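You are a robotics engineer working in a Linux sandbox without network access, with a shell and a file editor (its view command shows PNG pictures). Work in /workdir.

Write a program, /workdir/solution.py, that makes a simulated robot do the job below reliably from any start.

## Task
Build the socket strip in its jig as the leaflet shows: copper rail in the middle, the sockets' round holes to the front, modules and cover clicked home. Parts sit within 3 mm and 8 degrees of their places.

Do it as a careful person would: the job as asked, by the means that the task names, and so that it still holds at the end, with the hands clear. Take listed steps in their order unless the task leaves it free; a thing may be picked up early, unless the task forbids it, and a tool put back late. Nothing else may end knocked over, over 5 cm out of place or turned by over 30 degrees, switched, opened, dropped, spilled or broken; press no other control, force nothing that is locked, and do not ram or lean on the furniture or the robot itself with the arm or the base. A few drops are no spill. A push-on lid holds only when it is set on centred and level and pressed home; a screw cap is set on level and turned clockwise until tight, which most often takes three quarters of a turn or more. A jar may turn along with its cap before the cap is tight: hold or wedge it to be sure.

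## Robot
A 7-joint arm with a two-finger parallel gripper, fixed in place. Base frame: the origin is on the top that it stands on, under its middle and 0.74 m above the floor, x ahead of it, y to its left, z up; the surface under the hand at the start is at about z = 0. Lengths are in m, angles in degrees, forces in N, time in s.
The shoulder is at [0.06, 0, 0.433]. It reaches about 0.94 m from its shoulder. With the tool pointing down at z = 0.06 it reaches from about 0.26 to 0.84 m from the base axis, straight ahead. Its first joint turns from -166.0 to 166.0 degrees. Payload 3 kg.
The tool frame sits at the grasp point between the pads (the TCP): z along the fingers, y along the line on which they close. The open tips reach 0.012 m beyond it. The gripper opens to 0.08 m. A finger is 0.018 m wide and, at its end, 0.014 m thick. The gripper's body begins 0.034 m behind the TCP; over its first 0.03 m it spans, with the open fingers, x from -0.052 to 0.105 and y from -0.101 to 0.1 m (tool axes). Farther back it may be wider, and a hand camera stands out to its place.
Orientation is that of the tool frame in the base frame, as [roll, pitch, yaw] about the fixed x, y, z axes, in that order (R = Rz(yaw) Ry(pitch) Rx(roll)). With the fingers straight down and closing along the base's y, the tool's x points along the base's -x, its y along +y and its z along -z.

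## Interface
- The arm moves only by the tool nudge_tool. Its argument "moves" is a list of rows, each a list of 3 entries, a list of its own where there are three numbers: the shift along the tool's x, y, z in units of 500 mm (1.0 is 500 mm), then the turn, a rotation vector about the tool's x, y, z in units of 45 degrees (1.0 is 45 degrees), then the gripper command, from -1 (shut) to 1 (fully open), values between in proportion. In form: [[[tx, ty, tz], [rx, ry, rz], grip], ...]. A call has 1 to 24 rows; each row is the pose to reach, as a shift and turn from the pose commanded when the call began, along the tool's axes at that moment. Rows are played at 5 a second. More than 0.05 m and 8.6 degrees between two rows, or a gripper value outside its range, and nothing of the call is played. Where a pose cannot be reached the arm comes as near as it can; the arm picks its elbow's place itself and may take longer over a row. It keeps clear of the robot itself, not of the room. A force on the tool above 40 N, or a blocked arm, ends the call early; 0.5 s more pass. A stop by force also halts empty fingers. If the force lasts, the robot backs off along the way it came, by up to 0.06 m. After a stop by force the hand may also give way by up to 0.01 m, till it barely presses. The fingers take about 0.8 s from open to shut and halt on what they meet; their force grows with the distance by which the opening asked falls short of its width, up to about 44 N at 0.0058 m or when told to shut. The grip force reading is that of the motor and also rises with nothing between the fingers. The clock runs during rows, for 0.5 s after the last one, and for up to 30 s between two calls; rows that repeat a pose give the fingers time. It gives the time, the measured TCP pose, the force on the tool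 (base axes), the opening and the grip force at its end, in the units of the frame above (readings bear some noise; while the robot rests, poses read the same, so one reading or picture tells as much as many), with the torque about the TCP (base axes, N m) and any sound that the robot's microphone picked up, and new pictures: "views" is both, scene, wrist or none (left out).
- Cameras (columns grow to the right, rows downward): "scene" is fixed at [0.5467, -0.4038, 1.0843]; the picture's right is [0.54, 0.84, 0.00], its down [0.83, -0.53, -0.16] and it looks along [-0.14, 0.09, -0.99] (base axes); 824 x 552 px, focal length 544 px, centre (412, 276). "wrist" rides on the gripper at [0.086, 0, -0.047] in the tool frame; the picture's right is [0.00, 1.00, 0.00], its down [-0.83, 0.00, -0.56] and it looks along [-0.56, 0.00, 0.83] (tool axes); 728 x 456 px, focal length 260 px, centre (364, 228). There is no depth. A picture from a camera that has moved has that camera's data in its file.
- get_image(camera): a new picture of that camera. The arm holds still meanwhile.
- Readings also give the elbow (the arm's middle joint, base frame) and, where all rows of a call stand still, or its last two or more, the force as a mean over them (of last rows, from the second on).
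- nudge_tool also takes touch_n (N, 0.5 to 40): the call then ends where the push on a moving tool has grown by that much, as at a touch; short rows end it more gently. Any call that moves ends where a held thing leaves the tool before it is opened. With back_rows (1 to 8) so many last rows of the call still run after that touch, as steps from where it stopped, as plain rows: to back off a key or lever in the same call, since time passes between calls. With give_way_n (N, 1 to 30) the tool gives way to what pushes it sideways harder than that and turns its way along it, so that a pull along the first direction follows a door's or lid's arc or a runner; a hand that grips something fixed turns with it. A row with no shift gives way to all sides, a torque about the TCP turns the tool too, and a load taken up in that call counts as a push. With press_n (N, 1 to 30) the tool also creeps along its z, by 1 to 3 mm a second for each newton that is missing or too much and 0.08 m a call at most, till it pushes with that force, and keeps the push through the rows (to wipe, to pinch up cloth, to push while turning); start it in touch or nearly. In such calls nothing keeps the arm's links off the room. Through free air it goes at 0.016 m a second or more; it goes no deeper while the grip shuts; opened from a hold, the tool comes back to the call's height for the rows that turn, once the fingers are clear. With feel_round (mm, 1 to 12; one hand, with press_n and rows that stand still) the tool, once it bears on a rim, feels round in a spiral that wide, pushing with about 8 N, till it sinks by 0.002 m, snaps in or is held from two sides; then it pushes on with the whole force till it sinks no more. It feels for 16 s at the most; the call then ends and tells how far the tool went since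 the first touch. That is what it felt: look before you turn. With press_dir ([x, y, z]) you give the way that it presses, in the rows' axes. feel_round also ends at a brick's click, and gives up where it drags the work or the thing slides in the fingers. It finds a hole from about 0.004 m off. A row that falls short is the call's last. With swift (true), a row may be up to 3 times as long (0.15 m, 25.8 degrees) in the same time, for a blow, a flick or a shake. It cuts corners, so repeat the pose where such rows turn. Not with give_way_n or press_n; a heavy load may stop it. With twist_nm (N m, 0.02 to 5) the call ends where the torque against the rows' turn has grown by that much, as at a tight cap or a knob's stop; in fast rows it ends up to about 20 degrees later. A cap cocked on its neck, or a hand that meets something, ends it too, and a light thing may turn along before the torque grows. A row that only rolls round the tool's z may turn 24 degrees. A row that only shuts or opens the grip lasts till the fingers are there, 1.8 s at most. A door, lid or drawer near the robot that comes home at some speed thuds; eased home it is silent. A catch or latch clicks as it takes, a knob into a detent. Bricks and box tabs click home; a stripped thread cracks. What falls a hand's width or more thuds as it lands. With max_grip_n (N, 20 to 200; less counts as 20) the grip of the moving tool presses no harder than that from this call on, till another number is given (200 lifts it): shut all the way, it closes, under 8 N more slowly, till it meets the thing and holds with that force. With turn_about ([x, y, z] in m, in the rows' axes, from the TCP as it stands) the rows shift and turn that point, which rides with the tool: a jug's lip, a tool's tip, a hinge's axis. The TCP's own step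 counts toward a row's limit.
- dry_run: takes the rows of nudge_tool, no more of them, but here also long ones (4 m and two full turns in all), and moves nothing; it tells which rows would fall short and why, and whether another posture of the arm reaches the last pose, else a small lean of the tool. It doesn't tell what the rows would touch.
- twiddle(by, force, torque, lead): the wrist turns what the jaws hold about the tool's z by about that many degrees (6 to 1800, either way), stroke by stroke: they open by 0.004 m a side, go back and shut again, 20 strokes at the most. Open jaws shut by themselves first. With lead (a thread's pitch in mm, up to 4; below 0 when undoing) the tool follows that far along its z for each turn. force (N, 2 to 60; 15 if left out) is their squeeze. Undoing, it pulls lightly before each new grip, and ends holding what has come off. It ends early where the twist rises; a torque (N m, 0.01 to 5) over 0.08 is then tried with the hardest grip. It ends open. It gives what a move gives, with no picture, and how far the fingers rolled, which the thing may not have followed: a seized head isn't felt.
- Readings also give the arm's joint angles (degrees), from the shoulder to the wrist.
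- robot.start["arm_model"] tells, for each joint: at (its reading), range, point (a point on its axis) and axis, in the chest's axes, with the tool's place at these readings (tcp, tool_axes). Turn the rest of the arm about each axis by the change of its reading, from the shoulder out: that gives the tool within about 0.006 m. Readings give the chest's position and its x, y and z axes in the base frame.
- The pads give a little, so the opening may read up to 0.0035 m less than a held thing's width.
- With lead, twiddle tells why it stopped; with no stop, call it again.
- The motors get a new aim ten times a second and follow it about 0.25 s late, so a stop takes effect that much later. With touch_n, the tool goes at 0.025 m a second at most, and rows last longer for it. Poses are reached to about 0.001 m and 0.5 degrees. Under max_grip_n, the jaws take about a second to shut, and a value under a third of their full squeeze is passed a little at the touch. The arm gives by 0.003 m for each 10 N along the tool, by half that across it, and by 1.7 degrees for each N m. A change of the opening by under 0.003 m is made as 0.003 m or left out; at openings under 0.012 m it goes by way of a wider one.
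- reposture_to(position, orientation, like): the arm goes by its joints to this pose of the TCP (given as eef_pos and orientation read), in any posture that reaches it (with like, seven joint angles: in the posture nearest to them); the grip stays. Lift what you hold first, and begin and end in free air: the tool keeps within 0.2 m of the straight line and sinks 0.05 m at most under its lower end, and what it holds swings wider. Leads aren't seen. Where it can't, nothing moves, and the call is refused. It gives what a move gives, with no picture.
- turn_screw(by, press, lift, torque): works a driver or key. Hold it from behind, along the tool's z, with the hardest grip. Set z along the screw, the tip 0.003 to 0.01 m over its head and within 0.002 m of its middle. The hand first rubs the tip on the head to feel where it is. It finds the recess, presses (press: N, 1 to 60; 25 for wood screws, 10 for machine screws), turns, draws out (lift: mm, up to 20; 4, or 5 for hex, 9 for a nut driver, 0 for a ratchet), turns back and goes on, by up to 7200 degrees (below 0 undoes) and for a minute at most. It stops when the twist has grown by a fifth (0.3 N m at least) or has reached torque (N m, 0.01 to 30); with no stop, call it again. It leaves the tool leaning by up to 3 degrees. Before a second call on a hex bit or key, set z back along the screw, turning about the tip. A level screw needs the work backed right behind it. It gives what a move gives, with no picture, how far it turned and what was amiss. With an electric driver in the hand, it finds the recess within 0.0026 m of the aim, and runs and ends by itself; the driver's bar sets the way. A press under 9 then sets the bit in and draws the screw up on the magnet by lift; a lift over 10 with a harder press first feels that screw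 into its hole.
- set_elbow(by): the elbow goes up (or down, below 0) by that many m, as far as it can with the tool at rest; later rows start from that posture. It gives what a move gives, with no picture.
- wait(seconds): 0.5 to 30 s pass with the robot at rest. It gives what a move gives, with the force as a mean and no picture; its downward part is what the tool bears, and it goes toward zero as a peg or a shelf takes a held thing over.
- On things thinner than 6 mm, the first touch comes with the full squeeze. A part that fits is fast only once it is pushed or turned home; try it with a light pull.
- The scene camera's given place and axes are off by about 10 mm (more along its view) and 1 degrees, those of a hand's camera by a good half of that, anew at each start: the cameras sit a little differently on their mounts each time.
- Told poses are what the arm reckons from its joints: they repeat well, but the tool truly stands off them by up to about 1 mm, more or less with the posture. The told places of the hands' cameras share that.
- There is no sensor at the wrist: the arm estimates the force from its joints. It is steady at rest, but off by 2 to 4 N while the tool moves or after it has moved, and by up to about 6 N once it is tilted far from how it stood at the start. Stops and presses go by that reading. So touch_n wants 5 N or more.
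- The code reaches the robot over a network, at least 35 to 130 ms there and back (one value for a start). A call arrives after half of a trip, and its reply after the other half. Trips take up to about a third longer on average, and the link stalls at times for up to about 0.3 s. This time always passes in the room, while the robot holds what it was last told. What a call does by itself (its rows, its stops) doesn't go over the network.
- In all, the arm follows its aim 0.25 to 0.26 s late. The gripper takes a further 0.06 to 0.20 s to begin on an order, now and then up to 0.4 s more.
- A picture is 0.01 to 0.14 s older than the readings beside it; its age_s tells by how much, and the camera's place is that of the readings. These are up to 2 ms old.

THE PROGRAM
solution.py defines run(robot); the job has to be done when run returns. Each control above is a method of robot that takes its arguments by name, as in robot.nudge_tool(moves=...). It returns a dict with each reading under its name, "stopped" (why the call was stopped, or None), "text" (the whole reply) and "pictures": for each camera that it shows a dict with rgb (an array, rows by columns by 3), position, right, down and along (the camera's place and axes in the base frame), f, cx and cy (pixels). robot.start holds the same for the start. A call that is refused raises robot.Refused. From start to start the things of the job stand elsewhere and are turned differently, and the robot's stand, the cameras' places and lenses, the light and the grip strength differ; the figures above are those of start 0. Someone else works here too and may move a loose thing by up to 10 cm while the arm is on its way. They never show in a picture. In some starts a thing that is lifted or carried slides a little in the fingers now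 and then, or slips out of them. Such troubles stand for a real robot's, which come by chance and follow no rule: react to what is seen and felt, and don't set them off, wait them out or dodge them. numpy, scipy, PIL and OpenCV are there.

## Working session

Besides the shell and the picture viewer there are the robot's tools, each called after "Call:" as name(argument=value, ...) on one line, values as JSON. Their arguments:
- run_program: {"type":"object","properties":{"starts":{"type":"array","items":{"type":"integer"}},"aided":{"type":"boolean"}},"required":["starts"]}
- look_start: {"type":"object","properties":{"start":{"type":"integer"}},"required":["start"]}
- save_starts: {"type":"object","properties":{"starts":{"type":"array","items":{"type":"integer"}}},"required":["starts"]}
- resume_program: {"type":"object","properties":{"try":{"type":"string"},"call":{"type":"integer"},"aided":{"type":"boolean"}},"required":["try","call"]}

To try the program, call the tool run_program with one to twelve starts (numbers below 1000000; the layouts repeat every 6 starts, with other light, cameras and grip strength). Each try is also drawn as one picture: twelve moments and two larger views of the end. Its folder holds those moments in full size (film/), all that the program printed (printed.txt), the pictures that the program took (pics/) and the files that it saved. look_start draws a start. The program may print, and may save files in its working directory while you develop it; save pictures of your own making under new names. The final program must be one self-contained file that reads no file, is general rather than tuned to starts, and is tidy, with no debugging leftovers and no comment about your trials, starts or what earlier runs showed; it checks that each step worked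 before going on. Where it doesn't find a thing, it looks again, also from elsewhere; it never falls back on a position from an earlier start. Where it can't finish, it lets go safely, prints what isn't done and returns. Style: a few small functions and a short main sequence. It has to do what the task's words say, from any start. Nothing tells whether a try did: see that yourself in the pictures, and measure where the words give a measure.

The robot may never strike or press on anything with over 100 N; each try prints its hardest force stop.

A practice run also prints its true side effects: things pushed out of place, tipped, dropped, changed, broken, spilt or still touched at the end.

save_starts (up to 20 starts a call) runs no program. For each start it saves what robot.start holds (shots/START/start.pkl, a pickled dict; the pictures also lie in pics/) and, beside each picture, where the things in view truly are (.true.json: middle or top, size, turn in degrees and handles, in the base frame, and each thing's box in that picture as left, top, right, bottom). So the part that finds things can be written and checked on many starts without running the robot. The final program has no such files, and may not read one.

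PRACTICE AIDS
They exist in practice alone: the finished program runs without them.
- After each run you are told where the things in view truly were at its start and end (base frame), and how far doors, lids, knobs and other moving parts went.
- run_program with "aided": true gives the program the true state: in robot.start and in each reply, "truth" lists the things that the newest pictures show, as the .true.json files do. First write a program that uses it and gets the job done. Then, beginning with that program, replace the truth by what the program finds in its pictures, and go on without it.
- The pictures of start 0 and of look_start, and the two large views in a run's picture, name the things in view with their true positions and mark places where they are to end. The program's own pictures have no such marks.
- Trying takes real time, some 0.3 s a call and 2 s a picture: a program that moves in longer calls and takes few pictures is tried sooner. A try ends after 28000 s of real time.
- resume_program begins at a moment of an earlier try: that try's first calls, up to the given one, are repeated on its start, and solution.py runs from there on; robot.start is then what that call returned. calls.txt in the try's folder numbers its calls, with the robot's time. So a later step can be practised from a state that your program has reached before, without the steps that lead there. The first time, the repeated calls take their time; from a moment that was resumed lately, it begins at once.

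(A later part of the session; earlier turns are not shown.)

View /workdir/runs/060_start127/film.png

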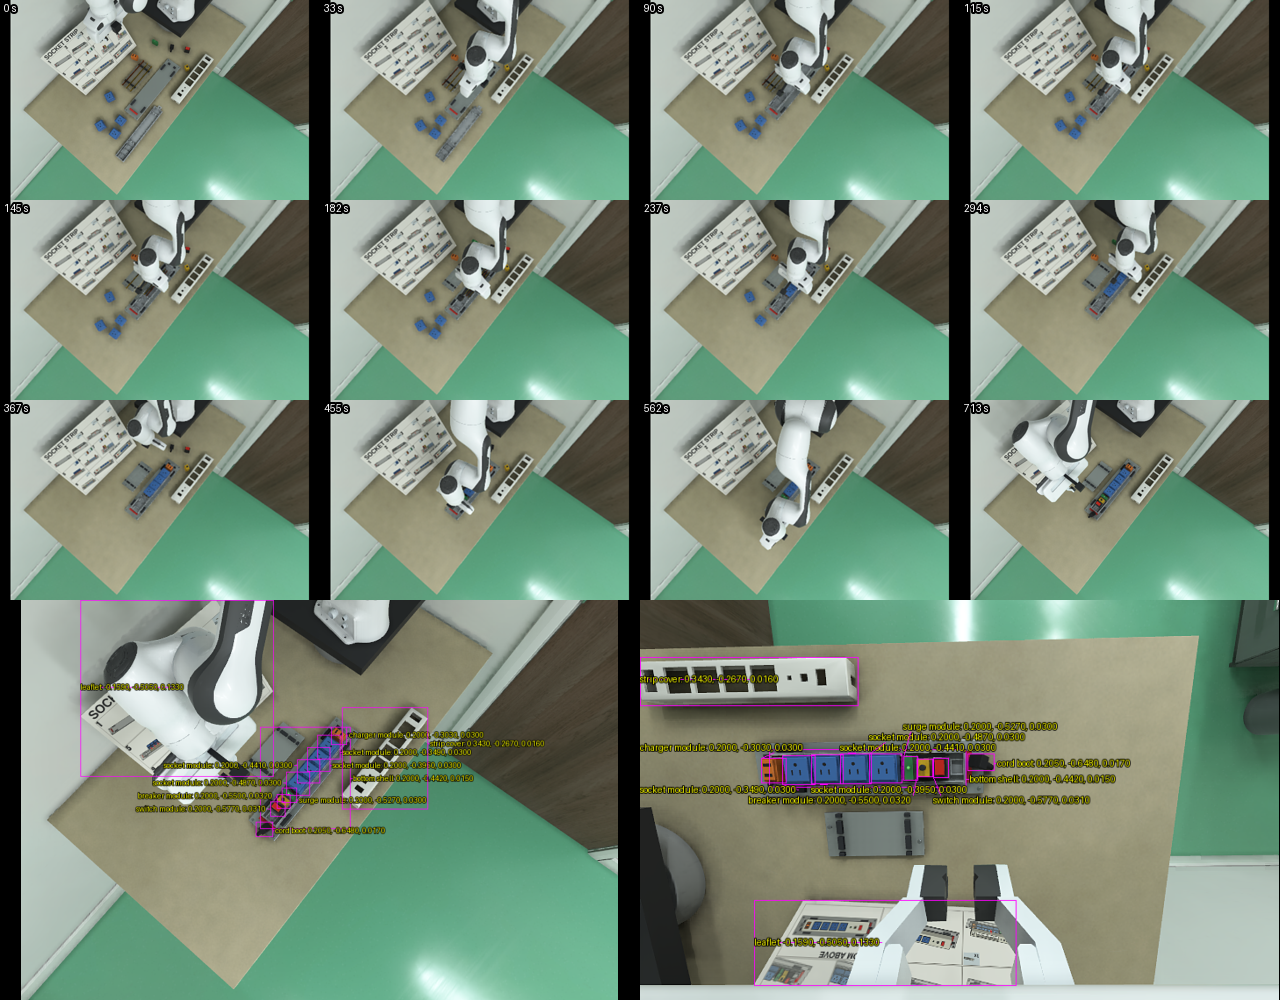

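View /workdir/runs/060_start128/film.png

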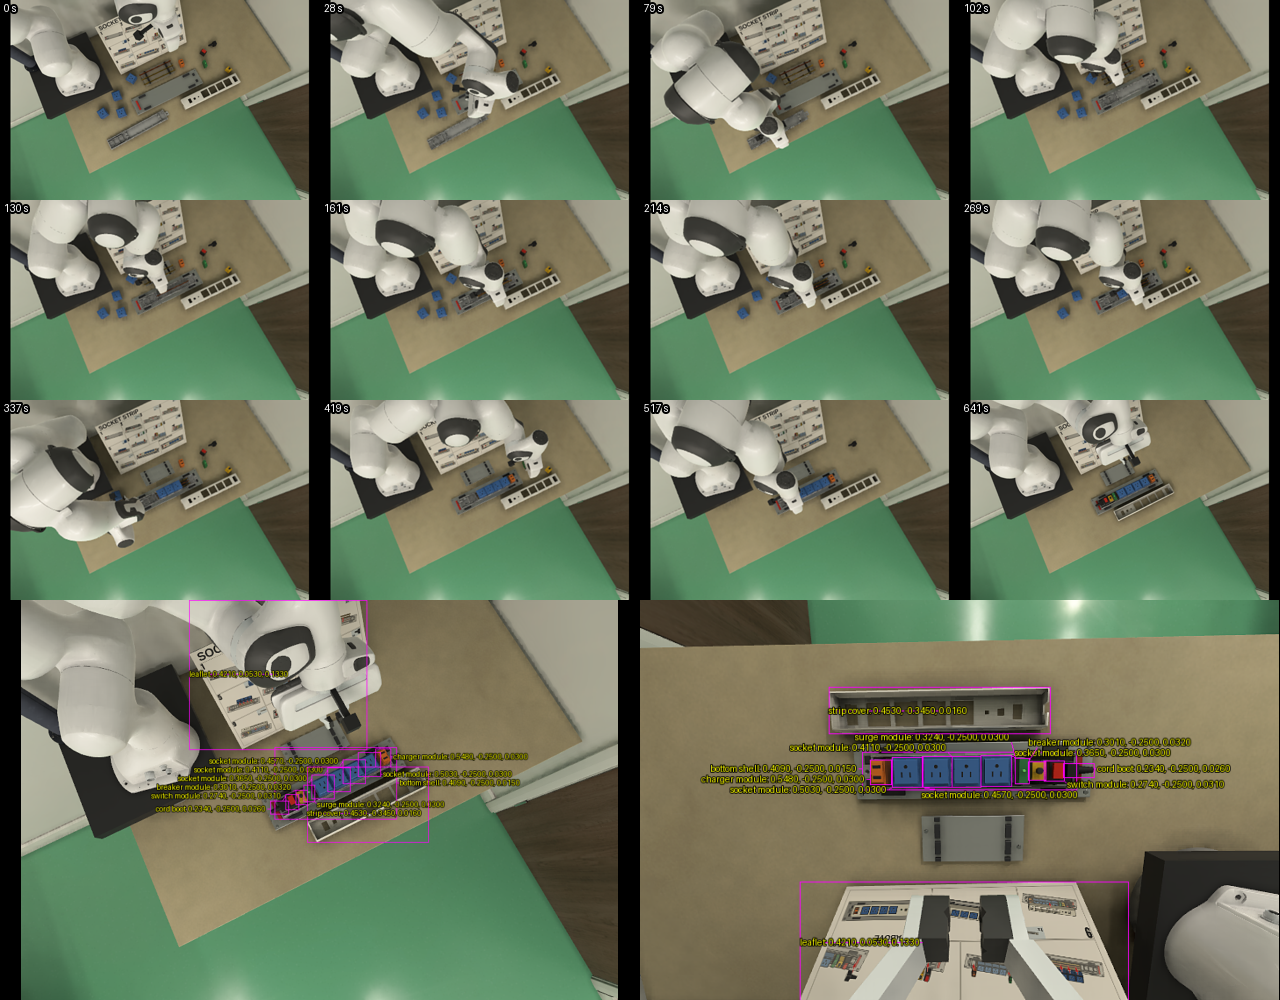

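```bash
cd /workdir && cp solution.py /tmp/solution_060.py && cat src/d_search.py src/g_job.py
```

```text
# ---------------------------------------------------------------- finding things

ON_TABLE, ANYHOW = (8, 8, 0, 0, 0, 4), (8, 8, 4, 2, 2, 4)  # freedoms for fit


def blurred(image, sigma):
    return cv2.GaussianBlur(np.float32(image), (0, 0), sigma)


def tint(rgb):
    """A colour apart from its brightness."""
    level = np.log(rgb + 5)
    return level - level.mean(axis=-1, keepdims=True)


def painted(view, kind):
    """Which pixels have the colour of a kind of thing."""
    hue, tolerance, palest, richest, darkest, lightest = PAINTS[kind]
    hues, saturations, values = cv2.split(cv2.cvtColor(blurred(view.rgb, 0.7), cv2.COLOR_RGB2HSV))
    values /= np.median(values)
    return ((np.abs((hues - hue + 180) % 360 - 180) <= tolerance) & (saturations >= palest) & (saturations <= richest)
            & (values >= darkest) & (values <= lightest))


def grain(view, sigma, things, level):
    """Strength and direction of the edges round each pixel, as the square of a complex number.
    The edges of the fingers and of known things that stand above a level are left out."""
    across, down = (cv2.Sobel(view.colour, cv2.CV_32F, *axis, scale=1 / 8) for axis in ((1, 0), (0, 1)))
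    field = ((down - 1j * across) ** 2).sum(axis=2) / ((across ** 2 + down ** 2).sum(axis=2) + 4 ** 2)
    coarse = np.mgrid[2:field.shape[1]:4, 2:field.shape[0]:4].T
    free = view.sees(view.on_level(coarse.reshape(-1, 2), level + MM), things, margin=0).reshape(coarse.shape[:2])
    field *= cv2.erode(cv2.resize(np.float32(free), field.shape[::-1]), np.ones((3, 3)))
    return np.pad(blurred(field.real, sigma) + 1j * blurred(field.imag, sigma), 1)


def agreement(view, field, points, tangents):
    """How well each row of edge points follows the edges in a picture."""
    pixels = view.project(points)
    along = (view.project(points + tangents * MM) - pixels) @ [1, -1j]
    columns, rows = np.clip(pixels + 1.5, 0, np.array(field.shape[::-1]) - 1).astype(int).transpose(2, 0, 1)
    return (field[rows, columns] * np.exp(2j * np.angle(along))).real.mean(axis=1)


def distinct(pairs, spots, distance, count):
    """The first few pairs of a spot's and a yaw's number that aren't near an earlier one, or its half turn."""
    kept = []
    while len(pairs) and len(kept) < count:
        spot, yaw = pairs[0]
        kept.append((spot, yaw))
        apart = np.linalg.norm(spots[pairs[:, 0]] - spots[spot], axis=1) > distance
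        pairs = pairs[apart | ((pairs[:, 1] - yaw + 3) % 36 > 6)]
    return kept


def slid_to_end(view, pose):
    """A held rail's pose, slid along it to where its colour ends against the grey shell."""
    side = np.sign(apply(inverse(pose), view.camera[:3, 3])[0])
    places = np.arange(65, 135, 0.1)
    places = places[view.sees(apply(pose, np.outer(places, [side * MM, 0, 0])), margin=1)]
    line = np.outer(places, [side * MM, 0, 0])
    foot = np.array([view.project(apply(pose @ shift(y=y * MM), line)) for y in (-1, 0, 1)])
    red, _, blue = cv2.remap(blurred(view.rgb, 0.8), np.float32(foot), None, cv2.INTER_CUBIC).mean(axis=0).T
    warmth = np.log((red + 10) / (blue + 10))
    rough = places[np.argmax(np.cumsum(np.clip(warmth - np.median(warmth[-30:]) - 0.2, -0.15, 0.15)))]
    end = places[np.argmin(np.gradient(red - blue) * (np.abs(places - rough) < 1))]
    return pose @ shift((end - 97.5) * side * MM)


class Thing:
    """form is the thing's kind, except for a rail that lies on its side.
    failed lists the grasps that the hand didn't get to where the thing lies now."""

    def __init__(self, kind, pose):
        self.kind, self.form, self.pose, self.failed = kind, kind, pose, []
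        self.in_hand = self.origin = None
        self.seated = self.lost = self.hunted = False

    @property
    def shape(self):
        return SHAPES[self.form]


class Scene:
    """The things that have been found, the colour of the table under them, and the share
    of a thing's edges that has to be seen in this light for it to count as found."""

    def __init__(self):
        self.things, self.vacant, self.bench, self.enough = [], [], None, 0.4

    def all(self, kind):
        return [thing for thing in self.things if thing.kind == kind]

    def solids(self, *left_out):
        """The (boxes, pose) of everything whose place is known."""
        return [(STAND, np.eye(4))] + [(thing.shape.solids, thing.pose) for thing in self.things
                                       if thing not in left_out and not thing.lost]

    def spots(self, view, thing, anchor, pitch, radius):
        """Places near a thing's last one that have its colour, with table round about."""
        breadth = np.ptp(thing.shape.solids[0], axis=0)[:2].min() * view.focal / (view.camera[2, 3] - anchor[2])
        bare = np.zeros(view.rgb.shape[:2], bool)
        if self.bench is not None:
            bare = np.linalg.norm(tint(blurred(view.rgb, 1)) - self.bench, axis=2) < 0.08
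        likely = blurred(painted(view, thing.kind) & ~bare, max(0.3 * breadth, pitch / 2))[::pitch, ::pitch] > 0.15
        if self.bench is not None and not thing.lost:
            likely &= blurred(bare[::pitch, ::pitch], max(breadth, 10) / pitch) > 0.1
        spots = view.on_level(np.argwhere(likely)[:, ::-1] * pitch, anchor[2])
        spots = spots[np.linalg.norm((spots - thing.pose[:3, 3])[:, :2], axis=1) < radius]
        return spots[view.sees(spots, self.solids(thing))]

    def guesses(self, view, thing, rest, radius):
        """The poses, lying in one way on the table, that agree best with a picture."""
        shape, body = thing.shape, thing.shape.solids[0]
        anchor = apply(rest, np.r_[body.mean(axis=0)[:2], body[1, 2]])
        pitch = int(max(2, np.linalg.norm(np.ptp(shape.bounds, axis=0)) * view.focal / view.camera[2, 3] / 45))
        spots = self.spots(view, thing, anchor, pitch, radius)
        if not len(spots):
            return []
        shown = shape.shows([0, 0, 1], rest)
        swing = 45 if thing.kind == "leaflet" else 180
        turns = np.array([turn(z=yaw_of(thing.pose) + yaw) @ shift(*-anchor) @ rest for yaw in range(-swing, swing, 5)])
        points = np.array([apply(pose, shape.points[shown]) for pose in turns])
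        tangents = shape.tangents[shown] @ turns[:, :3, :3].transpose(0, 2, 1)
        field = grain(view, 0.7 * pitch, self.solids(thing), rest[2, 3])
        pairs = np.indices((len(spots), len(turns))).reshape(2, -1).T
        for samples, kept in ((16, 8000), (160, 2000)):
            some = np.linspace(0, shown.sum() - 1, samples).astype(int)
            scores = [agreement(view, field, spots[spot, None] + points[:, some][yaw], tangents[:, some][yaw])
                      for spot, yaw in (part.T for part in np.array_split(pairs, len(pairs) * samples // 10 ** 5 + 1))]
            pairs = pairs[np.argsort(-np.concatenate(scores))[:kept]]
        apart = 0.3 * np.ptp(shape.bounds, axis=0)[:2].min()
        return [shift(*spots[spot]) @ turns[yaw] for spot, yaw in distinct(pairs, spots, apart, 4)]

    def shine(self, rail, pose, metal, views):
        """The share of a rail's length that shows a metal's colour where no other thing accounts for it."""
        spine = apply(pose, np.linspace([-0.09, 0, 0], [0.09, 0, 0]) + [0, 0, 0.85 * rail.shape.bounds[1, 2]])
        others = [(solids + np.outer(SIDES, [0, 2.5, 1]) * MM, frame) for solids, frame in self.solids(rail)]
        pixels = [view.project(spine[view.sees(spine, others)]).astype(int).T for view in views]
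        coloured = sum(painted(view, metal)[rows, columns].sum() for view, (columns, rows) in zip(views, pixels))
        return coloured / max(1, sum(view.sees(spine).sum() for view in views))

    def plausible(self, thing, pose, views):
        """Whether a thing can lie at a pose; a lost rail mustn't be taken for one of the others."""
        if gap(thing.shape.solids, pose, self.solids(thing)) < -4 * MM:
            return False
        return not (thing.lost and thing.kind in RAILS) or self.shine(thing, pose, thing.kind, views) > 0.25

    def best_fit(self, thing, poses, views, freedom=ON_TABLE):
        """Fits a thing from several poses, then from the winner's twins. Gives the best pose and its share.
        It counts against a pose if it is sunk into the table; a tie goes to the twin most like the last pose."""
        def best(starts):
            fits = [fit(thing.shape, start, views, freedom, self.solids(thing)) for start in starts]
            fits.sort(key=lambda result: -round(result[1] + 30 * min(0, thing.shape.lowest(result[0])), 3))
            return next((result for result in fits if self.plausible(thing, result[0], views)), (thing.pose, 0.0))

        pose, share = best(poses)
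        if share > 0.25:
            twins = [pose] + [pose @ twin for twin in TWINS.get(thing.form, ())]
            pose, share = best(sorted(twins, key=lambda twin: -twin[:3, 0] @ thing.pose[:3, 0]))
        if thing.form in TWO_WAY and pose[:3, 0] @ thing.pose[:3, 0] < 0:
            pose = pose @ turn(z=180)
        return pose, share

    def evidence(self, thing, pose, views):
        """The mean share of a thing's edges in the views that show it. The arm's errors may shift each a little."""
        shares = [fit(thing.shape, pose, [view], (2, 2, 0, 0, 0, 0.5), self.solids(thing), (4, 2.5, 1.5, 1.5))[1]
                  for view in views]
        return sum(shares) / max(1, np.count_nonzero(shares))

    def find(self, thing, views, radius):
        """Looks for a thing within a radius of its pose, and corrects the pose if it is found.
        Unless a match is clear, up to four views are searched for a better one."""
        results = []
        for view in views:
            guesses = self.guesses(view, thing, RESTS.get(thing.kind, np.eye(4)), radius)
            guesses = [fit(thing.shape, guess, [view], ON_TABLE)[0] for guess in guesses]
            pose, share = self.best_fit(thing, guesses + [thing.pose] * (thing in self.things), views)
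            results.append((pose, share and self.evidence(thing, pose, views)))
            pose, share = max(results, key=lambda result: result[1])
            strict = thing.kind == "leaflet" or len(results) < min(4, len(views))
            if share > self.enough * (1.35 if strict else 1):
                thing.pose = pose
                return True
        return False

    def recover(self, thing, views):
        """Looks for a lost thing; it may have fallen onto others, and onto its side."""
        tumbles, levels = (TUMBLES, (0, 11)) if thing.kind in MODULES else (TUMBLES[:1], (0, 7, 13, 20))
        results = []
        for thing.form in (thing.kind, FLAT) if thing.kind in RAILS else (thing.kind,):
            rests = [shift(z=level * MM) @ thing.shape.resting(tumble) for tumble in tumbles for level in levels]
            guesses = [guess for rest in rests for guess in self.guesses(views[0], thing, rest, 0.4)]
            results.append((*self.best_fit(thing, guesses, views, ANYHOW), thing.form))
        pose, share, thing.form = max(results, key=lambda result: result[1])
        if share > self.enough:
            thing.pose, thing.lost = pose, False
        return not thing.lost

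    def learn_bench(self, view, jig):
        """Takes the table's colour from a band round the jig."""
        band = apply(jig.pose, Shape(jig.shape.solids, outline(440, 130, -8)).points)
        columns, rows = view.project(band[view.sees(band)]).astype(int).T
        self.bench = np.median(tint(view.rgb[rows, columns]), axis=0)


# ---------------------------------------------------------------- the job

JIG_STATIONS = (  # the camera's x, y, z in the jig's frame, the hand's heading and its pitch
    (0, -0.03, 0.3, 270, 25), (0, -0.05, 0.2, 270, 0), (0, -0.03, 0.16, 225, 0),
    (-0.1, 0, 0.14, 180, 0), (0, 0.03, 0.2, 135, 0), (0, 0.05, 0.2, 90, 0),
)
TABLE_STATIONS = ((-0.15, 0, 0.3, 150, 34), (0.15, 0.08, 0.3, 90, 34), (0.15, -0.08, 0.3, 270, 34))
HUNT_STATIONS = [(x, y, z, heading, 25) for z in (0.2, 0.3) for x, y, heading in (
    (0.05, -0.1, 90), (0, 0, 270), (-0.05, -0.1, 180), (-0.05, 0, 90), (0.05, 0, 180))]
FIRST_TOUCH = {"socket": 5.5 * MM}  # how far above its seat a part meets its catches
SILENT = {"shell": 1.5 * MM, "boot": 4 * MM}  # these have no snap, and are home if they stop below this height
RAIL_TOUCH = 25.5 * MM  # the tool's height over a rail's foot when the shut fingers touch its top
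NUDGES = [shift(x * MM, y * MM) for x, y in (  # offsets for one attempt after another
    (0, 0), (-0.7, 0), (0.7, 0), (0, 0), (1.4, 0), (-1.4, 0), (0, 0.7), (0, -0.7), (2.1, 0), (-2.1, 0))]


class Failure(Exception):
    """The job can't be finished."""


class Assembly:
    """The job. base is what the next part goes into, first the jig and then the shell; load is the held part."""

    def __init__(self, robot):
        self.robot, self.arm, self.scene = robot, Arm(robot), Scene()
        self.planner = Planner(self.arm.chain, self.scene)
        self.base = self.load = None

    # ---- getting about

    def travel(self, goal):
        """Takes the tool to a pose by a clear route."""
        route = self.planner.route(self.arm.joints, goal, self.arm.width, self.load)
        if route is None:
            raise Mishap("there is no clear way")
        for joints in route:
            arrived = self.arm.swing(joints)
            self.check_load()
            if not arrived:
                raise Mishap("the arm didn't get there")

    def check_load(self):
        """Follows the held part. If the fingers are empty, it is taken to lie somewhere below them."""
        if part := self.load:
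            part.pose = self.arm.pose @ part.in_hand
            if self.arm.emptied or self.arm.width < np.ptp(part.shape.solids[0], axis=0).min() / 2 + MM:
                part.pose, part.lost, self.load = levelled(part.pose), True, None
                raise Mishap("the fingers are empty")

    def views_from(self, stations):
        """Pictures from those of the tool's poses that it can get to."""
        for pose in stations:
            with contextlib.suppress(Mishap):
                self.travel(pose)
                yield self.arm.look()

    # ---- finding the kit

    def overviews(self):
        """Pictures from high above the work that the room's camera looks at, then from beside it."""
        camera = self.robot.start["pictures"]["scene"]
        middle = camera["position"] - np.multiply(camera["along"], camera["position"][2] / camera["along"][2])
        shoulder = shift(*self.arm.chain.points[0, :2])
        bearing = np.degrees(np.arctan2(*(middle - shoulder[:3, 3])[1::-1]))
        self.arm.opening = 12 * MM
        self.arm.move(raised(self.arm.aim, max(0, 0.42 - self.arm.aim[2, 3])))
        return self.views_from(station(shoulder @ turn(z=bearing + side), 0.45, 0, 0.55, heading, 34)
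                               for side in (0, 15, -15) for heading in (90, 270))

    def find_jig(self, more):
        """Finds the jig in two pictures taken opposite ways round. It lies halfway between
< truncated lines 279-328 >
...      """Measures the rail in each slot of the rack; the reddest is the copper one."""
        rails = [Thing("brass", self.scene.all("rack")[0].pose @ shift(0, y * MM, 6 * MM)) for y in (-30, 0, 30)]
        for rail in rails:
            rail.pose, share = self.scene.best_fit(rail, [rail.pose @ shift(x * MM) for x in range(-16, 17, 4)], views)
            rail.lost = share < 0.6 * self.scene.enough
        redness = [np.subtract(*(self.scene.shine(rail, rail.pose, metal, views) for metal in RAILS)) for rail in rails]
        rails[np.argmax(redness)].kind = "copper"
        self.scene.things += rails

    def hunt(self, part):
        """Looks round about for a part that isn't where it was."""
        frame = shift(*part.pose[:2, 3]) @ turn(z=yaw_of(self.base.pose))
        self.arm.opening, views = 12 * MM, []
        self.arm.move(backed(self.arm.aim, 20 * MM))
        for view in itertools.islice(self.views_from(station(frame, *place) for place in HUNT_STATIONS), 7):
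            views.insert(0, view)
            if len(views) > 2 and self.scene.recover(part, views):
                break
        part.hunted = not part.lost
        if part.hunted and part.kind in RAILS:
            self.measure_rail(part, views)

    def measure_rail(self, rail, views):
        """Measures a fallen rail from close by on both sides; it may lean on something."""
        frame = raised(levelled(rail.pose), rail.pose[2, 3])
        close = list(self.views_from(station(frame, 0, 0.05 * side, 0.1, 180 - 90 * side, 0) for side in SIDES))
        leaning = [raised(frame @ turn(z=yaw) @ turn(x=-45), 3 * MM) for yaw in (0, 180) if rail.form == FLAT]
        rail.pose, _ = self.scene.best_fit(rail, [rail.pose, *leaning], close + views[:2 - len(close)], ANYHOW)

    # ---- moving parts

    def choose(self, kind, seat):
        """A loose part of a kind with a plan for it. A fallen one may be in the way and goes first;
        flat rails and parts near the arm's base are the hardest and go last."""
        for part in self.scene.all(kind):
            if part.lost:
                self.hunt(part)
        loose = [part for part in self.scene.all(kind) if not (part.seated or part.lost)]
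        if not loose:
            raise Failure(f"the {kind} is lost")
        shoulder = self.arm.chain.points[0, :2]
        loose.sort(key=lambda part: (part.form == FLAT, not part.hunted, -np.linalg.norm(part.pose[:2, 3] - shoulder)))
        for self.planner.margin, part in itertools.product((2.5 * MM, 1.2 * MM), loose):
            if plan := self.planner.plan(part, part.pose, seat):
                return part, *plan
        return loose[-1], None, None

    def make_room(self, part, seat):
        """Brings a part that the fingers can't get round to where they can."""
        self.planner.margin, cover = 2.5 * MM, self.scene.all("cover")[0]
        if part.kind in RAILS and (shoves := self.planner.drag(part, seat)):
            self.drag(part, shoves)
        elif part.kind in MODULES and cover.lost:
            self.hunt(cover)
        elif part.kind in MODULES and (plan := self.planner.rake(cover, part, seat)):
            self.rake(cover, part, *plan)
        else:
            raise Failure(f"the {part.kind} can't be reached")

    def rake(self, cover, part, grasp, path):
        """Draws a module into the open with the cover's end."""
        if self.approach(cover, grasp):
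            self.take(cover, grasp)
            self.travel(path[0] @ grasp.held)
            self.measure_load(self.arm.look())
            self.arm.settle(path[0] @ inverse(cover.in_hand))
            part.pose, part.lost = shift(*(path[-1] - path[0])[:3, 3]) @ part.pose, True
            for step in np.diff(path[:, :3, 3], axis=0):
                self.arm.move(shift(*step) @ self.arm.aim, step=0.005, touch_n=12)
                self.check_load()

    def drag(self, rail, shoves):
        """Slides a rail with the shut fingertips."""
        rail.lost = True
        for start, end in shoves:
            self.travel(backed(start))
            self.arm.grip(0)
            self.arm.settle(backed(start, 8 * MM))
            if self.arm.move(start, step=0.008, touch_n=20):
                self.arm.move(end, step=0.008, touch_n=20)
                rail.pose = shift(*(self.arm.pose - start)[:3, 3]) @ rail.pose
            self.arm.move(backed(self.arm.aim), step=0.02)

    def approach(self, part, grasp):
        """Hovers over a part and measures it. Tells whether it still lies as the grasp was planned."""
        expected = part.pose
        try:
            self.travel(backed(part.pose @ grasp.pose))
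        except Mishap:
            part.failed.append(grasp)
            raise
        self.arm.grip(min(80 * MM, grasp.opening + 10 * MM))
        view = self.arm.look()
        if part.kind in RAILS:
            pose, share = fit(part.shape, expected, [view], (0, 3, 0, 0, 0, 1), self.scene.solids(part), axes=expected)
            if seen := share > 0.8 * self.scene.enough:
                part.pose = pose
        else:
            seen = self.scene.find(part, [view], 0.15)
        part.lost, part.hunted = not (seen or part.hunted), False
        if part.lost:
            return False
        change = inverse(expected) @ part.pose
        return (np.linalg.norm(change[:3, 3]) < 12 * MM and np.linalg.norm(turn_of(change)) < 8
                and self.planner.allows(part, part.pose, grasp.pose, grasp.opening, slack=MM))

    def take(self, part, grasp):
        """Grips a part and lifts it. The place that the shell leaves is free for stopovers."""
        goal = part.pose @ grasp.pose
        self.arm.opening = grasp.opening
        self.arm.settle(backed(goal))
        if not self.arm.move(goal, step=0.01, touch_n=12):
            part.failed.append(grasp)
            raise Mishap("the hand met something")
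        if part.form == FLAT:
            self.arm.move(raised(goal, -1.5 * MM))
        self.arm.grip(0)
        if self.arm.width > grasp.width + 8 * MM:
            self.let_go(grasp.opening)
            part.lost = True
            raise Mishap("it is too wide between the fingers")
        self.arm.emptied = False
        part.in_hand, part.origin, part.failed, self.load = inverse(grasp.held), part.pose, [], part
        if part.kind == "shell":
            self.scene.vacant = [part.pose @ shift(x) for x in (0, 0.06, -0.06, 0.12, -0.12)]
        self.check_load()
        self.arm.move(backed(goal), step=0.02)
        self.check_load()

    def let_go(self, opening):
        self.arm.grip(opening)
        self.load = None
        self.arm.move(backed(self.arm.aim), step=0.02)

    def set_down(self, part, release, rest, opening):
        """Lets the held part go at one pose, from which it comes to rest at another."""
        goal = release @ inverse(part.in_hand)
        self.travel(raised(goal, HOVER))
        self.arm.move(raised(goal, 10 * MM))
        self.arm.move(raised(goal, -MM), step=0.005, touch_n=8)
        self.check_load()
        self.let_go(max(opening, 24 * MM))
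        part.pose, part.lost = rest, part.form == FLAT

    def put_back(self):
        self.set_down(self.load, self.load.origin, self.load.origin, self.arm.width + 12 * MM)

    def measure_load(self, view):
        """Corrects the held part's place in the hand; it can slide and swivel between the pads."""
        part = self.load
        shape = boot_shape(17, view.opening / MM, -36.2) if part.kind == "boot" else part.shape
        held = view.tool @ part.in_hand
        pose, share = fit(shape, held, [view], (1, 0.5, 0.5, 0.3, 0.3, 0.5), reaches=(5, 3, 1.5, 1.5), axes=view.tool)
        if part.kind in RAILS:
            part.pose = slid_to_end(view, pose)
        else:
            slides = [fit(shape, raised(held, -drop * MM), [view], (1, 0.5, 2, 0.3, 4, 0.5), axes=view.tool,
                          reaches=(reach, 6, 4, 2.5, 1.5, 1.5)) for drop in range(-2, 13, 2) for reach in (6, 14)]
            slid, slid_share = max(slides, key=lambda result: result[1])
            part.pose = slid if slid_share > max(share + 0.08, 0.8 * self.scene.enough) else pose
        part.in_hand = inverse(view.tool) @ part.pose

    def measure_base(self, view):
        """Corrects the pose of the base, and with it those of the parts that sit in it."""
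        pose, share = fit(self.base.shape, self.base.pose, [view], (1, 1, 0, 0, 0, 0.3),
                          self.scene.solids(self.base), reaches=(4, 2.5, 1.5, 1.5))
        if share > 0.3:
            change = pose @ inverse(self.base.pose)
            for thing in self.scene.things:
                if thing.seated or thing is self.base:
                    thing.pose = change @ thing.pose

    def push_home(self, part, goal):
        """Pushes the held part down in small steps; the arm's lag tells the force. Tells whether it went home."""
        touch = FIRST_TOUCH.get(part.kind, 1.5 * MM)
        self.arm.move(raised(goal, touch), step=0.01, touch_n=12)
        while not self.arm.snapped:
            height, lag = self.arm.pose[2, 3] - goal[2, 3], self.arm.pose[2, 3] - self.arm.aim[2, 3]
            if part.kind in SILENT and lag > 2.5 * MM and height < SILENT[part.kind]:
                return True
            if lag > (4.5 * MM if height > touch + 2 * MM else 10.5 * MM) or height < -8 * MM:
                self.arm.move(self.arm.aim, rest=3)
                self.arm.move(raised(goal, height), rest=2)
                return self.arm.snapped
            self.arm.move(raised(goal, self.arm.aim[2, 3] - goal[2, 3] - 2 * MM))
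            self.check_load()
        return True

    def insert(self, part, grasp, place, nudge):
        """Lines the held part up over its place in the base, puts it in and lets go."""
        self.travel(backed(self.base.pose @ place @ grasp.release))
        view = self.arm.look()
        self.measure_load(view)
        self.measure_base(view)
        goal = self.base.pose @ nudge @ place @ inverse(part.in_hand)
        self.arm.settle(raised(goal, 40 * MM))
        self.arm.snapped = False
        if part.kind in RAILS:
            done = self.arm.settle(raised(goal, 5.3 * MM), step=0.01, touch_n=12)
        else:
            done = self.push_home(part, goal)
        self.check_load()
        if not done:
            self.arm.move(raised(goal, HOVER), step=0.02)
            raise Mishap("it didn't go in")
        self.let_go(grasp.opening)
        part.pose = self.base.pose @ place

    def height_at(self, touch):
        """How far above a pose the shut fingers meet something."""
        self.arm.move(raised(touch, 12 * MM))
        self.arm.move(raised(touch, -1.5 * MM), step=0.005, rest=1)
        height = self.arm.pose[2, 3] - touch[2, 3]
        self.arm.move(raised(touch, 12 * MM))
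        return height

    def bed_rail(self, place, grasp):
        """Feels whether both ends of a rail are down. A high end is pinched into line and drawn off its perch."""
        middle = self.base.pose @ place @ shift(z=RAIL_TOUCH) @ turn(z=grasp.heading) @ DOWN
        for draw in (0, 2, 2, -3, None):
            self.arm.opening = 0
            heights = [self.height_at(middle @ shift(x)) for x in (-0.05, 0.05)]
            bedded = max(heights) < 2 * MM and np.ptp(heights) < 1.5 * MM
            if bedded or draw is None:
                self.arm.move(raised(self.arm.aim, HOVER - 12 * MM))
                return bedded
            side = np.sign(heights[1] - heights[0])
            pinch = raised(middle @ shift(side * 0.05), 1.5 * MM)
            self.arm.opening = grasp.opening
            self.arm.move(raised(pinch, 10 * MM), rest=1)
            self.arm.settle(pinch, step=0.005)
            self.arm.grip(0)
            self.arm.settle(pinch @ shift(-side * draw * MM))
            self.arm.grip(grasp.opening)
            self.arm.move(raised(pinch, 10 * MM))

    def sits(self, part, place):
        """Checks in a picture that a part is in its place; where the picture doesn't tell, its snap does."""
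        view = self.arm.look()
        self.measure_base(view)
        pose, share = fit(part.shape, self.base.pose @ place, [view], (2, 2, 2, 1, 1, 1), self.scene.solids(part))
        error = inverse(self.base.pose @ place) @ pose
        part.pose = self.base.pose @ place
        if share < 0.7 * self.scene.enough:
            return self.arm.snapped
        return np.abs(error[:3, 3]).max() < (2.8 + self.arm.snapped) * MM and np.linalg.norm(turn_of(error)) < 5

    def install(self, kind, place):
        """Puts one part of a kind in its place. A part that keeps jamming is put back and gripped anew."""
        nudges = itertools.cycle(NUDGES)
        for attempt in range(30):
            try:
                if self.load and self.load.kind != kind:
                    self.put_back()
                if not self.load:
                    part, grasp, stopover = self.choose(kind, self.base.pose @ place)
                    if grasp is None:
                        self.make_room(part, self.base.pose @ place)
                    if grasp is None or not self.approach(part, grasp):
                        continue
                    self.take(part, grasp)
                if stopover is not None:
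                    self.set_down(part, *stopover, grasp.opening)
                    continue
                self.insert(part, grasp, place, next(nudges))
                if kind in RAILS and not self.bed_rail(place, grasp) or not self.sits(part, place):
                    part.lost = True
                    raise Mishap("it isn't in its place")
                part.seated = True
                if kind == "shell":
                    self.base = part
                return
            except Mishap as mishap:
                print(f"{kind}: {mishap}")
                if not self.load:
                    self.arm.move(backed(self.arm.aim, max(0, 0.075 - self.arm.aim[2, 3])))
                elif attempt % 4 == 3 and kind not in RAILS:
                    stopover = part.origin, part.origin
        raise Failure(f"the {kind} couldn't be put in")

    def stand_down(self):
        """Puts a held part back where it came from, or else down where it is, and lifts the hand clear."""
        with contextlib.suppress(Mishap, self.robot.Refused):
            if self.load:
                self.put_back()
        if self.load:
            self.arm.move(raised(self.arm.aim, -self.arm.aim[2, 3]), touch_n=8)
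            self.let_go(self.arm.width + 10 * MM)
        self.arm.move(raised(self.arm.aim, 0.1))


def run(robot):
    job, steps = Assembly(robot), list(STEPS)
    try:
        job.survey()
        while steps:
            kind, *place = steps[0]
            job.install(kind, shift(*np.multiply(place, MM)))
            del steps[0]
    except (Failure, robot.Refused) as failure:
        print(f"Stopped, as {failure}. Not put in: {', '.join(step[0] for step in steps)}.")
    job.stand_down()
```

```bash
cd /workdir && cat src/e_plan.py
```

```text
# ---------------------------------------------------------------- reach and room

HAND = MM * np.array([box(-35, 35, -100, 100, -100, -37), box(-53, 107, -19, 19, -85, -34), block(92, 92, -250, -100)])
TABLE = (np.array([block(4000, 4000, -100, 0)]) * MM, np.eye(4))
HOVER = 45 * MM
EASY = 14  # the most strain at which the arm still works exactly
EASES = (None, (12, 0), (12, 5))  # tilt and lift at which a part may be let go
TIPPED = shift(0, 5 * MM, -7.7 * MM)  # where a flat rail comes to stand when it tips off a ledge
DETOURS = (  # mm up and away from the leaflet
    (0, 0), (20, 0), (45, 0), (80, 0), (0, 60), (130, 0), (25, 120), (200, 0), (80, 160), (280, 0),
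)


def raised(pose, height):
    return shift(z=height) @ pose


def backed(pose, distance=HOVER):
    return pose @ shift(z=-distance)


def levelled(pose):
    """The level pose on the table under a pose."""
    return shift(*pose[:2, 3]) @ turn(z=yaw_of(pose))


def waypoints(path):
    """Poses all along a path of straight moves that hardly turn."""
    return np.linspace(path[:-1], path[1:], 5).reshape(-1, 4, 4)


def station(frame, x, y, z, heading, pitch):
    """The tool's pose that puts the camera at a point of a frame."""
    pose = frame @ turn(z=heading) @ DOWN @ turn(y=pitch)
    pose[:3, 3] = apply(frame, [x, y, z]) - pose[:3, :3] @ CAMERA[:3, 3]
    return pose


class Chain:
    """The arm's joints, within ranges that keep its elbow up."""

    def __init__(self, start):
        model = start["arm_model"]
        self.zero, self.axes = np.array(model["at"]), unit(np.array(model["axis"]))
        self.points = np.add(model["point"], start["chest position"])
        self.tip = shift(*np.add(model["tcp"], start["chest position"]))
        self.tip[:3, :3] = Rotation.from_matrix(np.transpose(model["tool_axes"])).as_matrix()
        self.low, self.high = (np.array(model["range"]) + [5, -5]).T
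        self.low[2:5], self.high[2:5] = (-40, 38, -100), (40, 171, 100)

    def links(self, joints):
        steps = [shift(*point) @ turn(*axis * angle) @ shift(*-point)
                 for point, axis, angle in zip(self.points, self.axes, joints - self.zero)]
        return list(itertools.accumulate(steps, np.matmul))

    def tool(self, joints):
        return self.links(joints)[-1] @ self.tip

    def forearm(self, joints):
        """Boxes round the forearm and the wrist."""
        links = self.links(joints)
        elbow = apply(links[3], self.points[3])
        wrist, motor = apply(links[5], [self.points[5], self.points[5] + 80 * MM * self.axes[5]])
        centres = np.linspace([elbow, elbow], [wrist, motor], 5).reshape(-1, 3)
        return centres[:, None] + np.array([[-55], [55]]) * MM

    def solve(self, goal, seed=None):
        """The joints for a pose of the tool, or None. The elbow may fold less far when the wrist is turned aside."""
        if seed is None:
            bearing = np.degrees(np.arctan2(goal[1, 3], goal[0, 3] - self.points[0, 0]))
            seed = [bearing, 20, 0, 125, 0, 30, (bearing - yaw_of(goal) + 45) % 360 - 225]

        def misses(joints):
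            error, folded = self.tool(joints) - goal, max(0, joints[3] + abs(joints[4]) / 16 - self.high[3])
            return np.r_[error[:3, 3] / MM, error[:3, :3].ravel() * 200, folded, 0.02 * joints[2:5:2]]

        seed = np.clip(seed, self.low + 1, self.high - 1)
        result = least_squares(misses, seed, bounds=(self.low, self.high), max_nfev=40)
        return result.x if np.abs(result.fun[:-2]).max() < 0.5 else None


class Grasp:
    """A way to hold a part. pose is the tool's, in the part's frame, as the fingers shut; held is the
    same once the part is lifted, and release as it is let go at its seat."""

    def __init__(self, kind, heading, pitch, roll, offset, origin=None):
        body, twist = SHAPES[kind].solids[0], abs((heading + 45) % 90 - 45)
        origin = shift(z=GRIP_HEIGHTS[kind] * MM) if origin is None else origin
        level = origin @ turn(z=heading) @ shift(-offset * MM) @ DOWN @ turn(y=pitch)
        self.pose = level @ shift(z=10 * MM) @ turn(x=roll) @ shift(z=-10 * MM)
        self.heading = heading
        self.held = level if kind in RAILS else self.pose
        self.release = raised(self.held, 5.3 * MM * (kind in RAILS))
        self.width = 2 * np.abs(apply(inverse(level), corners_of(body))[:, 1]).max()
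        self.opening = min(self.width + (7 if kind == FLAT else 12.5) * MM, 80 * MM)
        self.cost = abs(pitch) / 2 + 2 * abs(roll) + 1.5 * twist + abs(offset) / 2 + (heading != 180)


def sound(kind, grasps):
    """The grasps that neither squeeze a button nor reach into a socket's tunnel."""
    if kind == "socket":
        return [grasp for grasp in grasps if abs(grasp.pose[0, 1]) < 0.55 or grasp.pose[2, 3] > 12 * MM]
    return [grasp for grasp in grasps if kind not in WITH_BUTTON or abs(grasp.pose[2, 1]) < 0.55]


@functools.cache
def seating_grasps(kind):
    """Grasps across a part, with the hand nearly upright. A rail is held off its middle, so
    that the camera sees its end, and it rolls into line with the pads as they shut."""
    rolls = (0, 5, -5, 10, -10, 14, -14, 18, -18, 22, -22) if kind in RAILS else (0,)
    offsets = (-28, -69) if kind in RAILS else (0, 30, -30, 60, -60) if kind in ("shell", "cover") else (0,)
    return [Grasp(kind, *way) for way in itertools.product((0, 180), (0, 8, -8, 15), rolls, offsets)]


@functools.cache
def righting_grasps(kind):
    """Grasps from any slant, with the tips some depth inside a module's nearest edge."""
    grasps = []
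    for heading, pitch, depth in itertools.product(range(0, 360, 90), range(-175, 180, 10), (6, 10, 15)):
        half = np.ptp(SHAPES[kind].solids[0], axis=0)[[heading // 90 % 2, 2]] / 2 / MM
        back, core = turn(y=-pitch)[::2, 2], np.maximum(half - depth, 0)
        x, z = np.clip(40 * back, -core, core) + 12 * back
        grasps.append(Grasp(kind, heading, pitch, 0, -x, shift(z=(half[1] + z) * MM)))
        grasps[-1].cost = 140 - 5 * depth
    return sound(kind, grasps)


@functools.cache
def flat_grasps():
    """Grasps for a rail that lies on its side. A pitched hand stands higher, for its fingers' corners."""
    slants = (0, 0), (0, 12), (0, -12), (0, 22), (0, -22), (15, 0), (25, 0)
    ways = itertools.product((0, 180), slants, (35, 50, 65, 80, 95), SIDES)
    return [Grasp(FLAT, heading, pitch, roll, offset * side, shift(z=(GRIP_HEIGHTS[FLAT] + pitch / 7) * MM))
            for heading, (pitch, roll), offset, side in ways]


@functools.cache
def fetching_grasps(kind, lie):
    """Grasps that are good enough to bring a module out of a tight place as it lies."""
    body, origins = SHAPES[kind].solids[0], [None]
    if lie:
        half = np.abs(LIES[lie][2, :3]) @ np.ptp(body, axis=0) / 2
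        heights = np.unique(np.maximum(half - 3 * MM, np.array([13, 16, 19]) * MM - half))
        origins = [shift(*body.mean(axis=0)) @ inverse(LIES[lie]) @ shift(z=height) for height in heights]
    offsets = (0, np.ptp(body, axis=0).min() / MM / 3)
    ways = itertools.product(range(0, 360, 15), (0, -10, 15, 25, 35, 45, 55), (0, 10, -10, 20, -20), offsets, origins)
    return sound(kind, [Grasp(kind, *way) for way in ways])


def eased(shape, pose, grasp, tilt, lift):
    """Where to let a part go so that it ends at a pose: tilted to keep the hand more upright, and lifted."""
    axis = unit(np.cross((pose @ grasp.held)[:3, 2], [0, 0, -1])) @ pose[:3, :3]
    return raised(shape.resting(pose @ turn(*axis * tilt)), lift * MM)


class Planner:
    """Chooses grasps and routes that the arm can reach and that keep it clear of things."""

    def __init__(self, chain, scene):
        self.chain, self.scene, self.margin = chain, scene, 2.5 * MM

    def room(self, tool, opening, obstacles, approach=0.0):
        """The gap round the hand at a pose, and on the last stretch of its way there."""
        hand = np.concatenate([HAND, fingers(opening, tips=10)])
        hand[:, 0, 2] -= approach
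        return gap(hand, tool, [TABLE, *obstacles])

    def arm_room(self, joints):
        """The gap between the forearm and the leaflet, the one thing that stands so high."""
        return gap(self.chain.forearm(joints), np.eye(4), [(leaflet.shape.solids, leaflet.pose)
                                                           for leaflet in self.scene.all("leaflet")])

    def grasp_room(self, part, pose, hold, opening):
        return self.room(pose @ hold, opening, [*self.scene.solids(part), (part.shape.solids, pose)], HOVER)

    def strain(self, tool):
        """How awkward the arm stands at a pose and on the way in; infinite where it can't get there."""
        postures = []
        for pose in (tool, backed(tool)):
            postures.append(self.chain.solve(pose))
            if postures[-1] is None or self.arm_room(postures[-1]) < 0:
                return np.inf
        slack = np.minimum(postures - self.chain.low, self.chain.high - postures)
        return np.abs(postures)[:, 2:5:2].mean() / 3 + 2 * max(0, 8 - slack.min())

    def allows(self, part, pose, hold, opening, slack=0.0, strain=np.inf):
        return self.grasp_room(part, pose, hold, opening) > self.margin - slack and self.strain(pose @ hold) < strain

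    def picks(self, part, pose, choice, worst=np.inf):
        """The grasps that can take a part lying at a pose, the best first. None is tried a third time."""
        choice = [grasp for grasp in choice if part.failed.count(grasp) < 2]
        rooms = [self.grasp_room(part, pose, grasp.pose, grasp.opening) for grasp in choice]
        queue = sorted((choice[i].cost + 15 * (choice[i] in part.failed) - 6 * min(room / MM, 6), i, False)
                       for i, room in enumerate(rooms) if room > self.margin)
        while queue:
            cost, i, solved = heapq.heappop(queue)
            if solved:
                yield choice[i]
            elif (strain := self.strain(pose @ choice[i].pose)) < worst:
                heapq.heappush(queue, (cost + strain, i, True))

    def vacancies(self, part, tumbles):
        """Free places on the table for a part that lies in one of these ways."""
        poses = [part.shape.resting(place @ turn(z=yaw) @ tumble)
                 for place in self.scene.vacant for yaw in (0, 90, -90, 180) for tumble in tumbles]
        return [pose for pose in poses if gap(part.shape.solids, pose, self.scene.solids(part)) > 8 * MM]

    def ledges(self, rail):
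        """Places on the edge of the jig's plate, over which a flat rail tips upright."""
        spots = [(x, 48.5) for x in range(175, 100, -15)], [(0, 201.2), (15, 201.2), (30, 201.2)]
        poses = [self.scene.all("jig")[0].pose @ turn(z=yaw) @ shift(x * side * MM, y * MM)
                 for yaw in (0, 180, 90, 270) for x, y in spots[yaw % 180 > 0] for side in SIDES]
        landing = TIPPED @ shift(y=4 * MM)
        return [pose for pose in poses if gap(rail.shape.solids, pose @ landing, self.scene.solids(rail)) > 3 * MM]

    def mover(self, part, grasps, targets, onward, eases=EASES):
        """Gives a function that plans to put a part down at one of the targets from which it can be taken onward."""
        useful = functools.cache(lambda i: onward(targets[i]))

        def plan(origin):
            for grasp in self.picks(part, origin, grasps):
                for ease, (i, target) in itertools.product(eases, enumerate(targets)):
                    release = eased(part.shape, target, grasp, *ease) if ease else target
                    if self.allows(part, release, grasp.held, grasp.opening, strain=EASY) and useful(i):
                        return grasp, (release, target)
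            return None
        return plan

    def plan(self, part, origin, seat):
        """A grasp for a part lying at origin. If that grasp can't seat it, also a stopover: the poses in
        which the part is let go and comes to rest, to be taken anew. None where it can't be taken."""
        seats = functools.cache(lambda grasp: self.allows(part, seat, grasp.release, grasp.opening, strain=EASY))

        def direct(pose, worst=EASY):
            grasps = self.picks(part, pose, seating_grasps(part.kind), worst)
            return next(((grasp, None) for grasp in grasps if seats(grasp)), None)

        if part.form == FLAT:
            tip = self.mover(part, flat_grasps(), self.ledges(part), lambda pose: direct(pose @ TIPPED), [None])
            return tip(origin) or self.mover(part, flat_grasps(), self.vacancies(part, LIES[:1]), direct)(origin)
        if part.kind in MODULES:
            return direct(origin) or self.first_move(part, origin, direct)
        return direct(origin) or direct(origin, np.inf)

    def first_move(self, part, origin, direct):
        """The first move of a module that can't go straight to its seat:
        stand it up, carry it out, or roll it onto another side."""
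        stand = self.mover(part, righting_grasps(part.kind), self.vacancies(part, LIES[:1]), direct)
        roll = self.mover(part, righting_grasps(part.kind), self.vacancies(part, LIES[1:4]), stand)
        carries = [self.mover(part, fetching_grasps(part.kind, i), self.vacancies(part, [lie]), onward)
                   for i, (lie, onward) in enumerate(zip(LIES, [direct, *[stand] * 4, roll]))
                   if lie[2, :3] @ origin[2, :3] > 0.7]
        up = origin[2, 2]
        moves = carries if up > 0.95 else [stand, *carries, roll] if up > -0.7 else [stand, roll, *carries]
        return next(filter(None, (move(origin) for move in moves)), None)

    def glides(self, part, steps):
        """Whether a part can slide through some motions without running into anything."""
        others = self.scene.solids(part)
        gaps = (gap(part.shape.solids, raised(step @ part.pose, 1.5 * MM), others) for step in steps)
        tight = min(next(gaps), 0) - 0.5 * MM
        return all(room >= tight for room in gaps)

    def slides(self, rail):
        """Free ways to slide a rail along, aside or both, the easiest first. Each lists its level poses in turn."""
        level, asides = levelled(rail.pose), itertools.product((4, -4, 9, -9, 16, -16, 30, -30), (0, 3, -3, 6, -6))
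        slides = itertools.product((0, 30, -30, 55, -55, 80, -80, 120, -120, 170, -170), [(0, 0), *asides])
        for x, (y, yaw) in sorted(slides, key=lambda slide: np.abs(np.hstack(slide)) @ [1, 6, 15])[1:]:
            along, aside = level @ shift(x * MM), shift(y=y * MM) @ turn(z=yaw)
            stages = [level] + [along] * bool(x) + [along @ aside] * bool(y)
            if self.glides(rail, waypoints(stages) @ inverse(level)):
                yield stages

    def shove(self, rail, start, end):
        """The ends of a stroke of the shut fingers that slides a rail between two level poses; or None.
        They push its end, or else press on its top, but not away from the arm's base, as they would dig in."""
        low, high = np.sort(apply(rail.pose, corners_of(rail.shape.bounds))[:, 2])[[0, -1]] + [13.5 * MM, 11.8 * MM]
        way = unit((end - start)[:3, 3])
        side, digs = round(way @ start[:3, 0]), way[:2] @ unit(start[:2, 3] - self.chain.points[0, :2]) > 0.55
        pushes = [[start @ shift(-120 * side * MM, y * MM, low), end @ shift(-112 * side * MM, y * MM, low)]
                  for y in (0, 6, -6) if side]
        presses = [[start, end] @ shift(x * MM, y * MM, high)
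                   for x in (0, 40, -40, 70, -70) for y in (0, 6, -6, 11, -11) if not digs]
        for ends, heading in itertools.product(pushes + presses, (90, 270, 180)):
            ends = list(ends @ turn(z=heading) @ DOWN)
            free = all(self.room(pose, 0, self.scene.solids(rail)) > 0.5 * MM for pose in waypoints(ends))
            if free and all(self.strain(pose) < EASY for pose in ends):
                return ends
        return None

    def drag(self, rail, seat):
        """Strokes of the shut fingers that bring a rail to where there is room to take it; or None."""
        for stages in self.slides(rail):
            if self.plan(rail, raised(stages[-1], rail.pose[2, 3]), seat):
                shoves = [self.shove(rail, *ends) for ends in itertools.pairwise(stages)]
                if all(shoves):
                    return shoves
        return None

    def strokes(self, cover, part):
        """Free ways for the cover's end to go over a module like a cap, or in beside it, and draw it away.
        Each is the cover's path and the module's motion. The cover slopes down from the jig's side."""
        corners, others = apply(part.pose, corners_of(part.shape.bounds)), self.scene.solids(cover, part)
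        middle = shift(*corners.mean(axis=0)[:2], corners[:, 2].max() - 15 * MM) @ turn(z=yaw_of(part.pose))
        jig = apply(inverse(middle), self.scene.all("jig")[0].pose[:3, 3])
        yaws = sorted(range(0, 360, 5), key=lambda yaw: yaw % 10)
        frames = [middle @ turn(z=yaw) for yaw in yaws if turn(z=yaw)[:3, 0] @ jig < 0]
        ways = itertools.product((0, 10, -10), (0.16, 0.12, 0.08), (0, *SIDES), (30, 15), (5, 9), frames)
        for skew, length, side, overlap, slope, frame in ways:
            ahead, aside, _ = apply(inverse(frame), corners).max(axis=0)
            motion = shift(*(frame @ turn(z=90 * side + skew))[:3, 0] * -length)
            tip = frame @ (shift(overlap * MM, side * (aside + 35 * MM)) if side else shift(ahead + 11 * MM))
            entry = tip @ shift(-60 * MM * abs(side))
            path = [raised(entry, HOVER), entry, tip, motion @ tip, motion @ entry, raised(motion @ entry, HOVER)]
            path = path @ turn(y=slope) @ shift(cover.shape.bounds[0, 0])
            if ((side or aside < 24 * MM) and self.glides(part, np.linspace(np.eye(4), motion, 8))
                    and all(gap(cover.shape.solids, pose, others) > self.margin for pose in waypoints(path))):
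                yield path, motion

    def rake(self, cover, part, seat):
        """A grasp for the cover, and the poses in which it draws a module out of a tight place; or None."""
        def fits(tool_path):
            return (all(self.room(pose, 60 * MM, self.scene.solids(cover)) > 5 * MM for pose in waypoints(tool_path))
                    and all(self.strain(pose) < EASY for pose in tool_path[1:-1]))

        ways = itertools.product((0, 180), (0, 15), [0], (120, -120))
        grasps = list(self.picks(cover, cover.pose, [Grasp("cover", *way) for way in ways]))
        for path, motion in self.strokes(cover, part):
            options = ((grasp, path @ turn(z=180 * (grasp.pose[0, 3] > 0))) for grasp in grasps)
            option = next(((grasp, path) for grasp, path in options if fits(path @ grasp.held)), None)
            if option and self.plan(part, motion @ part.pose, seat):
                return option
        return None

    def leeway(self, joints, opening, load, margin):
        """How much room there is to spare round the arm, and beyond a margin round the hand and its load."""
        tool, obstacles = self.chain.tool(joints), self.scene.solids(load)
        carried = gap(load.shape.solids, tool @ load.in_hand, obstacles) if load else np.inf
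        return min(self.arm_room(joints), self.room(tool, opening, obstacles) - margin, carried - margin)

    def clear(self, start, end, opening, load, margin, least=0.0):
        """Whether there is some least leeway all the way between two postures."""
        path = np.linspace(start, end, int(np.abs(end - start) @ [0.6, 0.6, 0.3, 0.4, 0.2, 0.2, 0.2]) + 2)
        return all(self.leeway(joints, opening, load, margin) >= least for joints in path)

    def route(self, start, goal, opening, load):
        """Postures that lead to a pose by the least detour up and away from the leaflet; None if there is no way."""
        end = self.chain.solve(goal)
        if end is None:
            return None
        away = sum(unit(leaflet.pose[:3, 2] * [1, 1, 0]) for leaflet in self.scene.all("leaflet")) + np.zeros(3)
        tight = min(0, self.leeway(start, opening, load, 2 * MM)), 0

        @functools.cache
        def aside(side, up, out):
            joints = (start, end)[side]
            if up + out == 0:
                return joints
            moved = self.chain.solve(shift(*away * out * MM) @ raised(self.chain.tool(joints), up * MM), joints)
            return moved if moved is not None and self.clear(joints, moved, opening, load, MM, tight[side]) else None

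        detours = sorted(itertools.product(DETOURS, DETOURS), key=np.sum)
        for margin, (leave, arrive) in itertools.product((14, 7, 3), detours):
            first, last = aside(0, *leave), aside(1, *arrive)
            if first is not None and last is not None and self.clear(first, last, opening, load, margin * MM):
                swing = np.linspace(first, last, int(abs(last - first)[0] / 45) + 2)[1:]
                return [first] * any(leave) + list(swing) + [end] * any(arrive)
        return None
```

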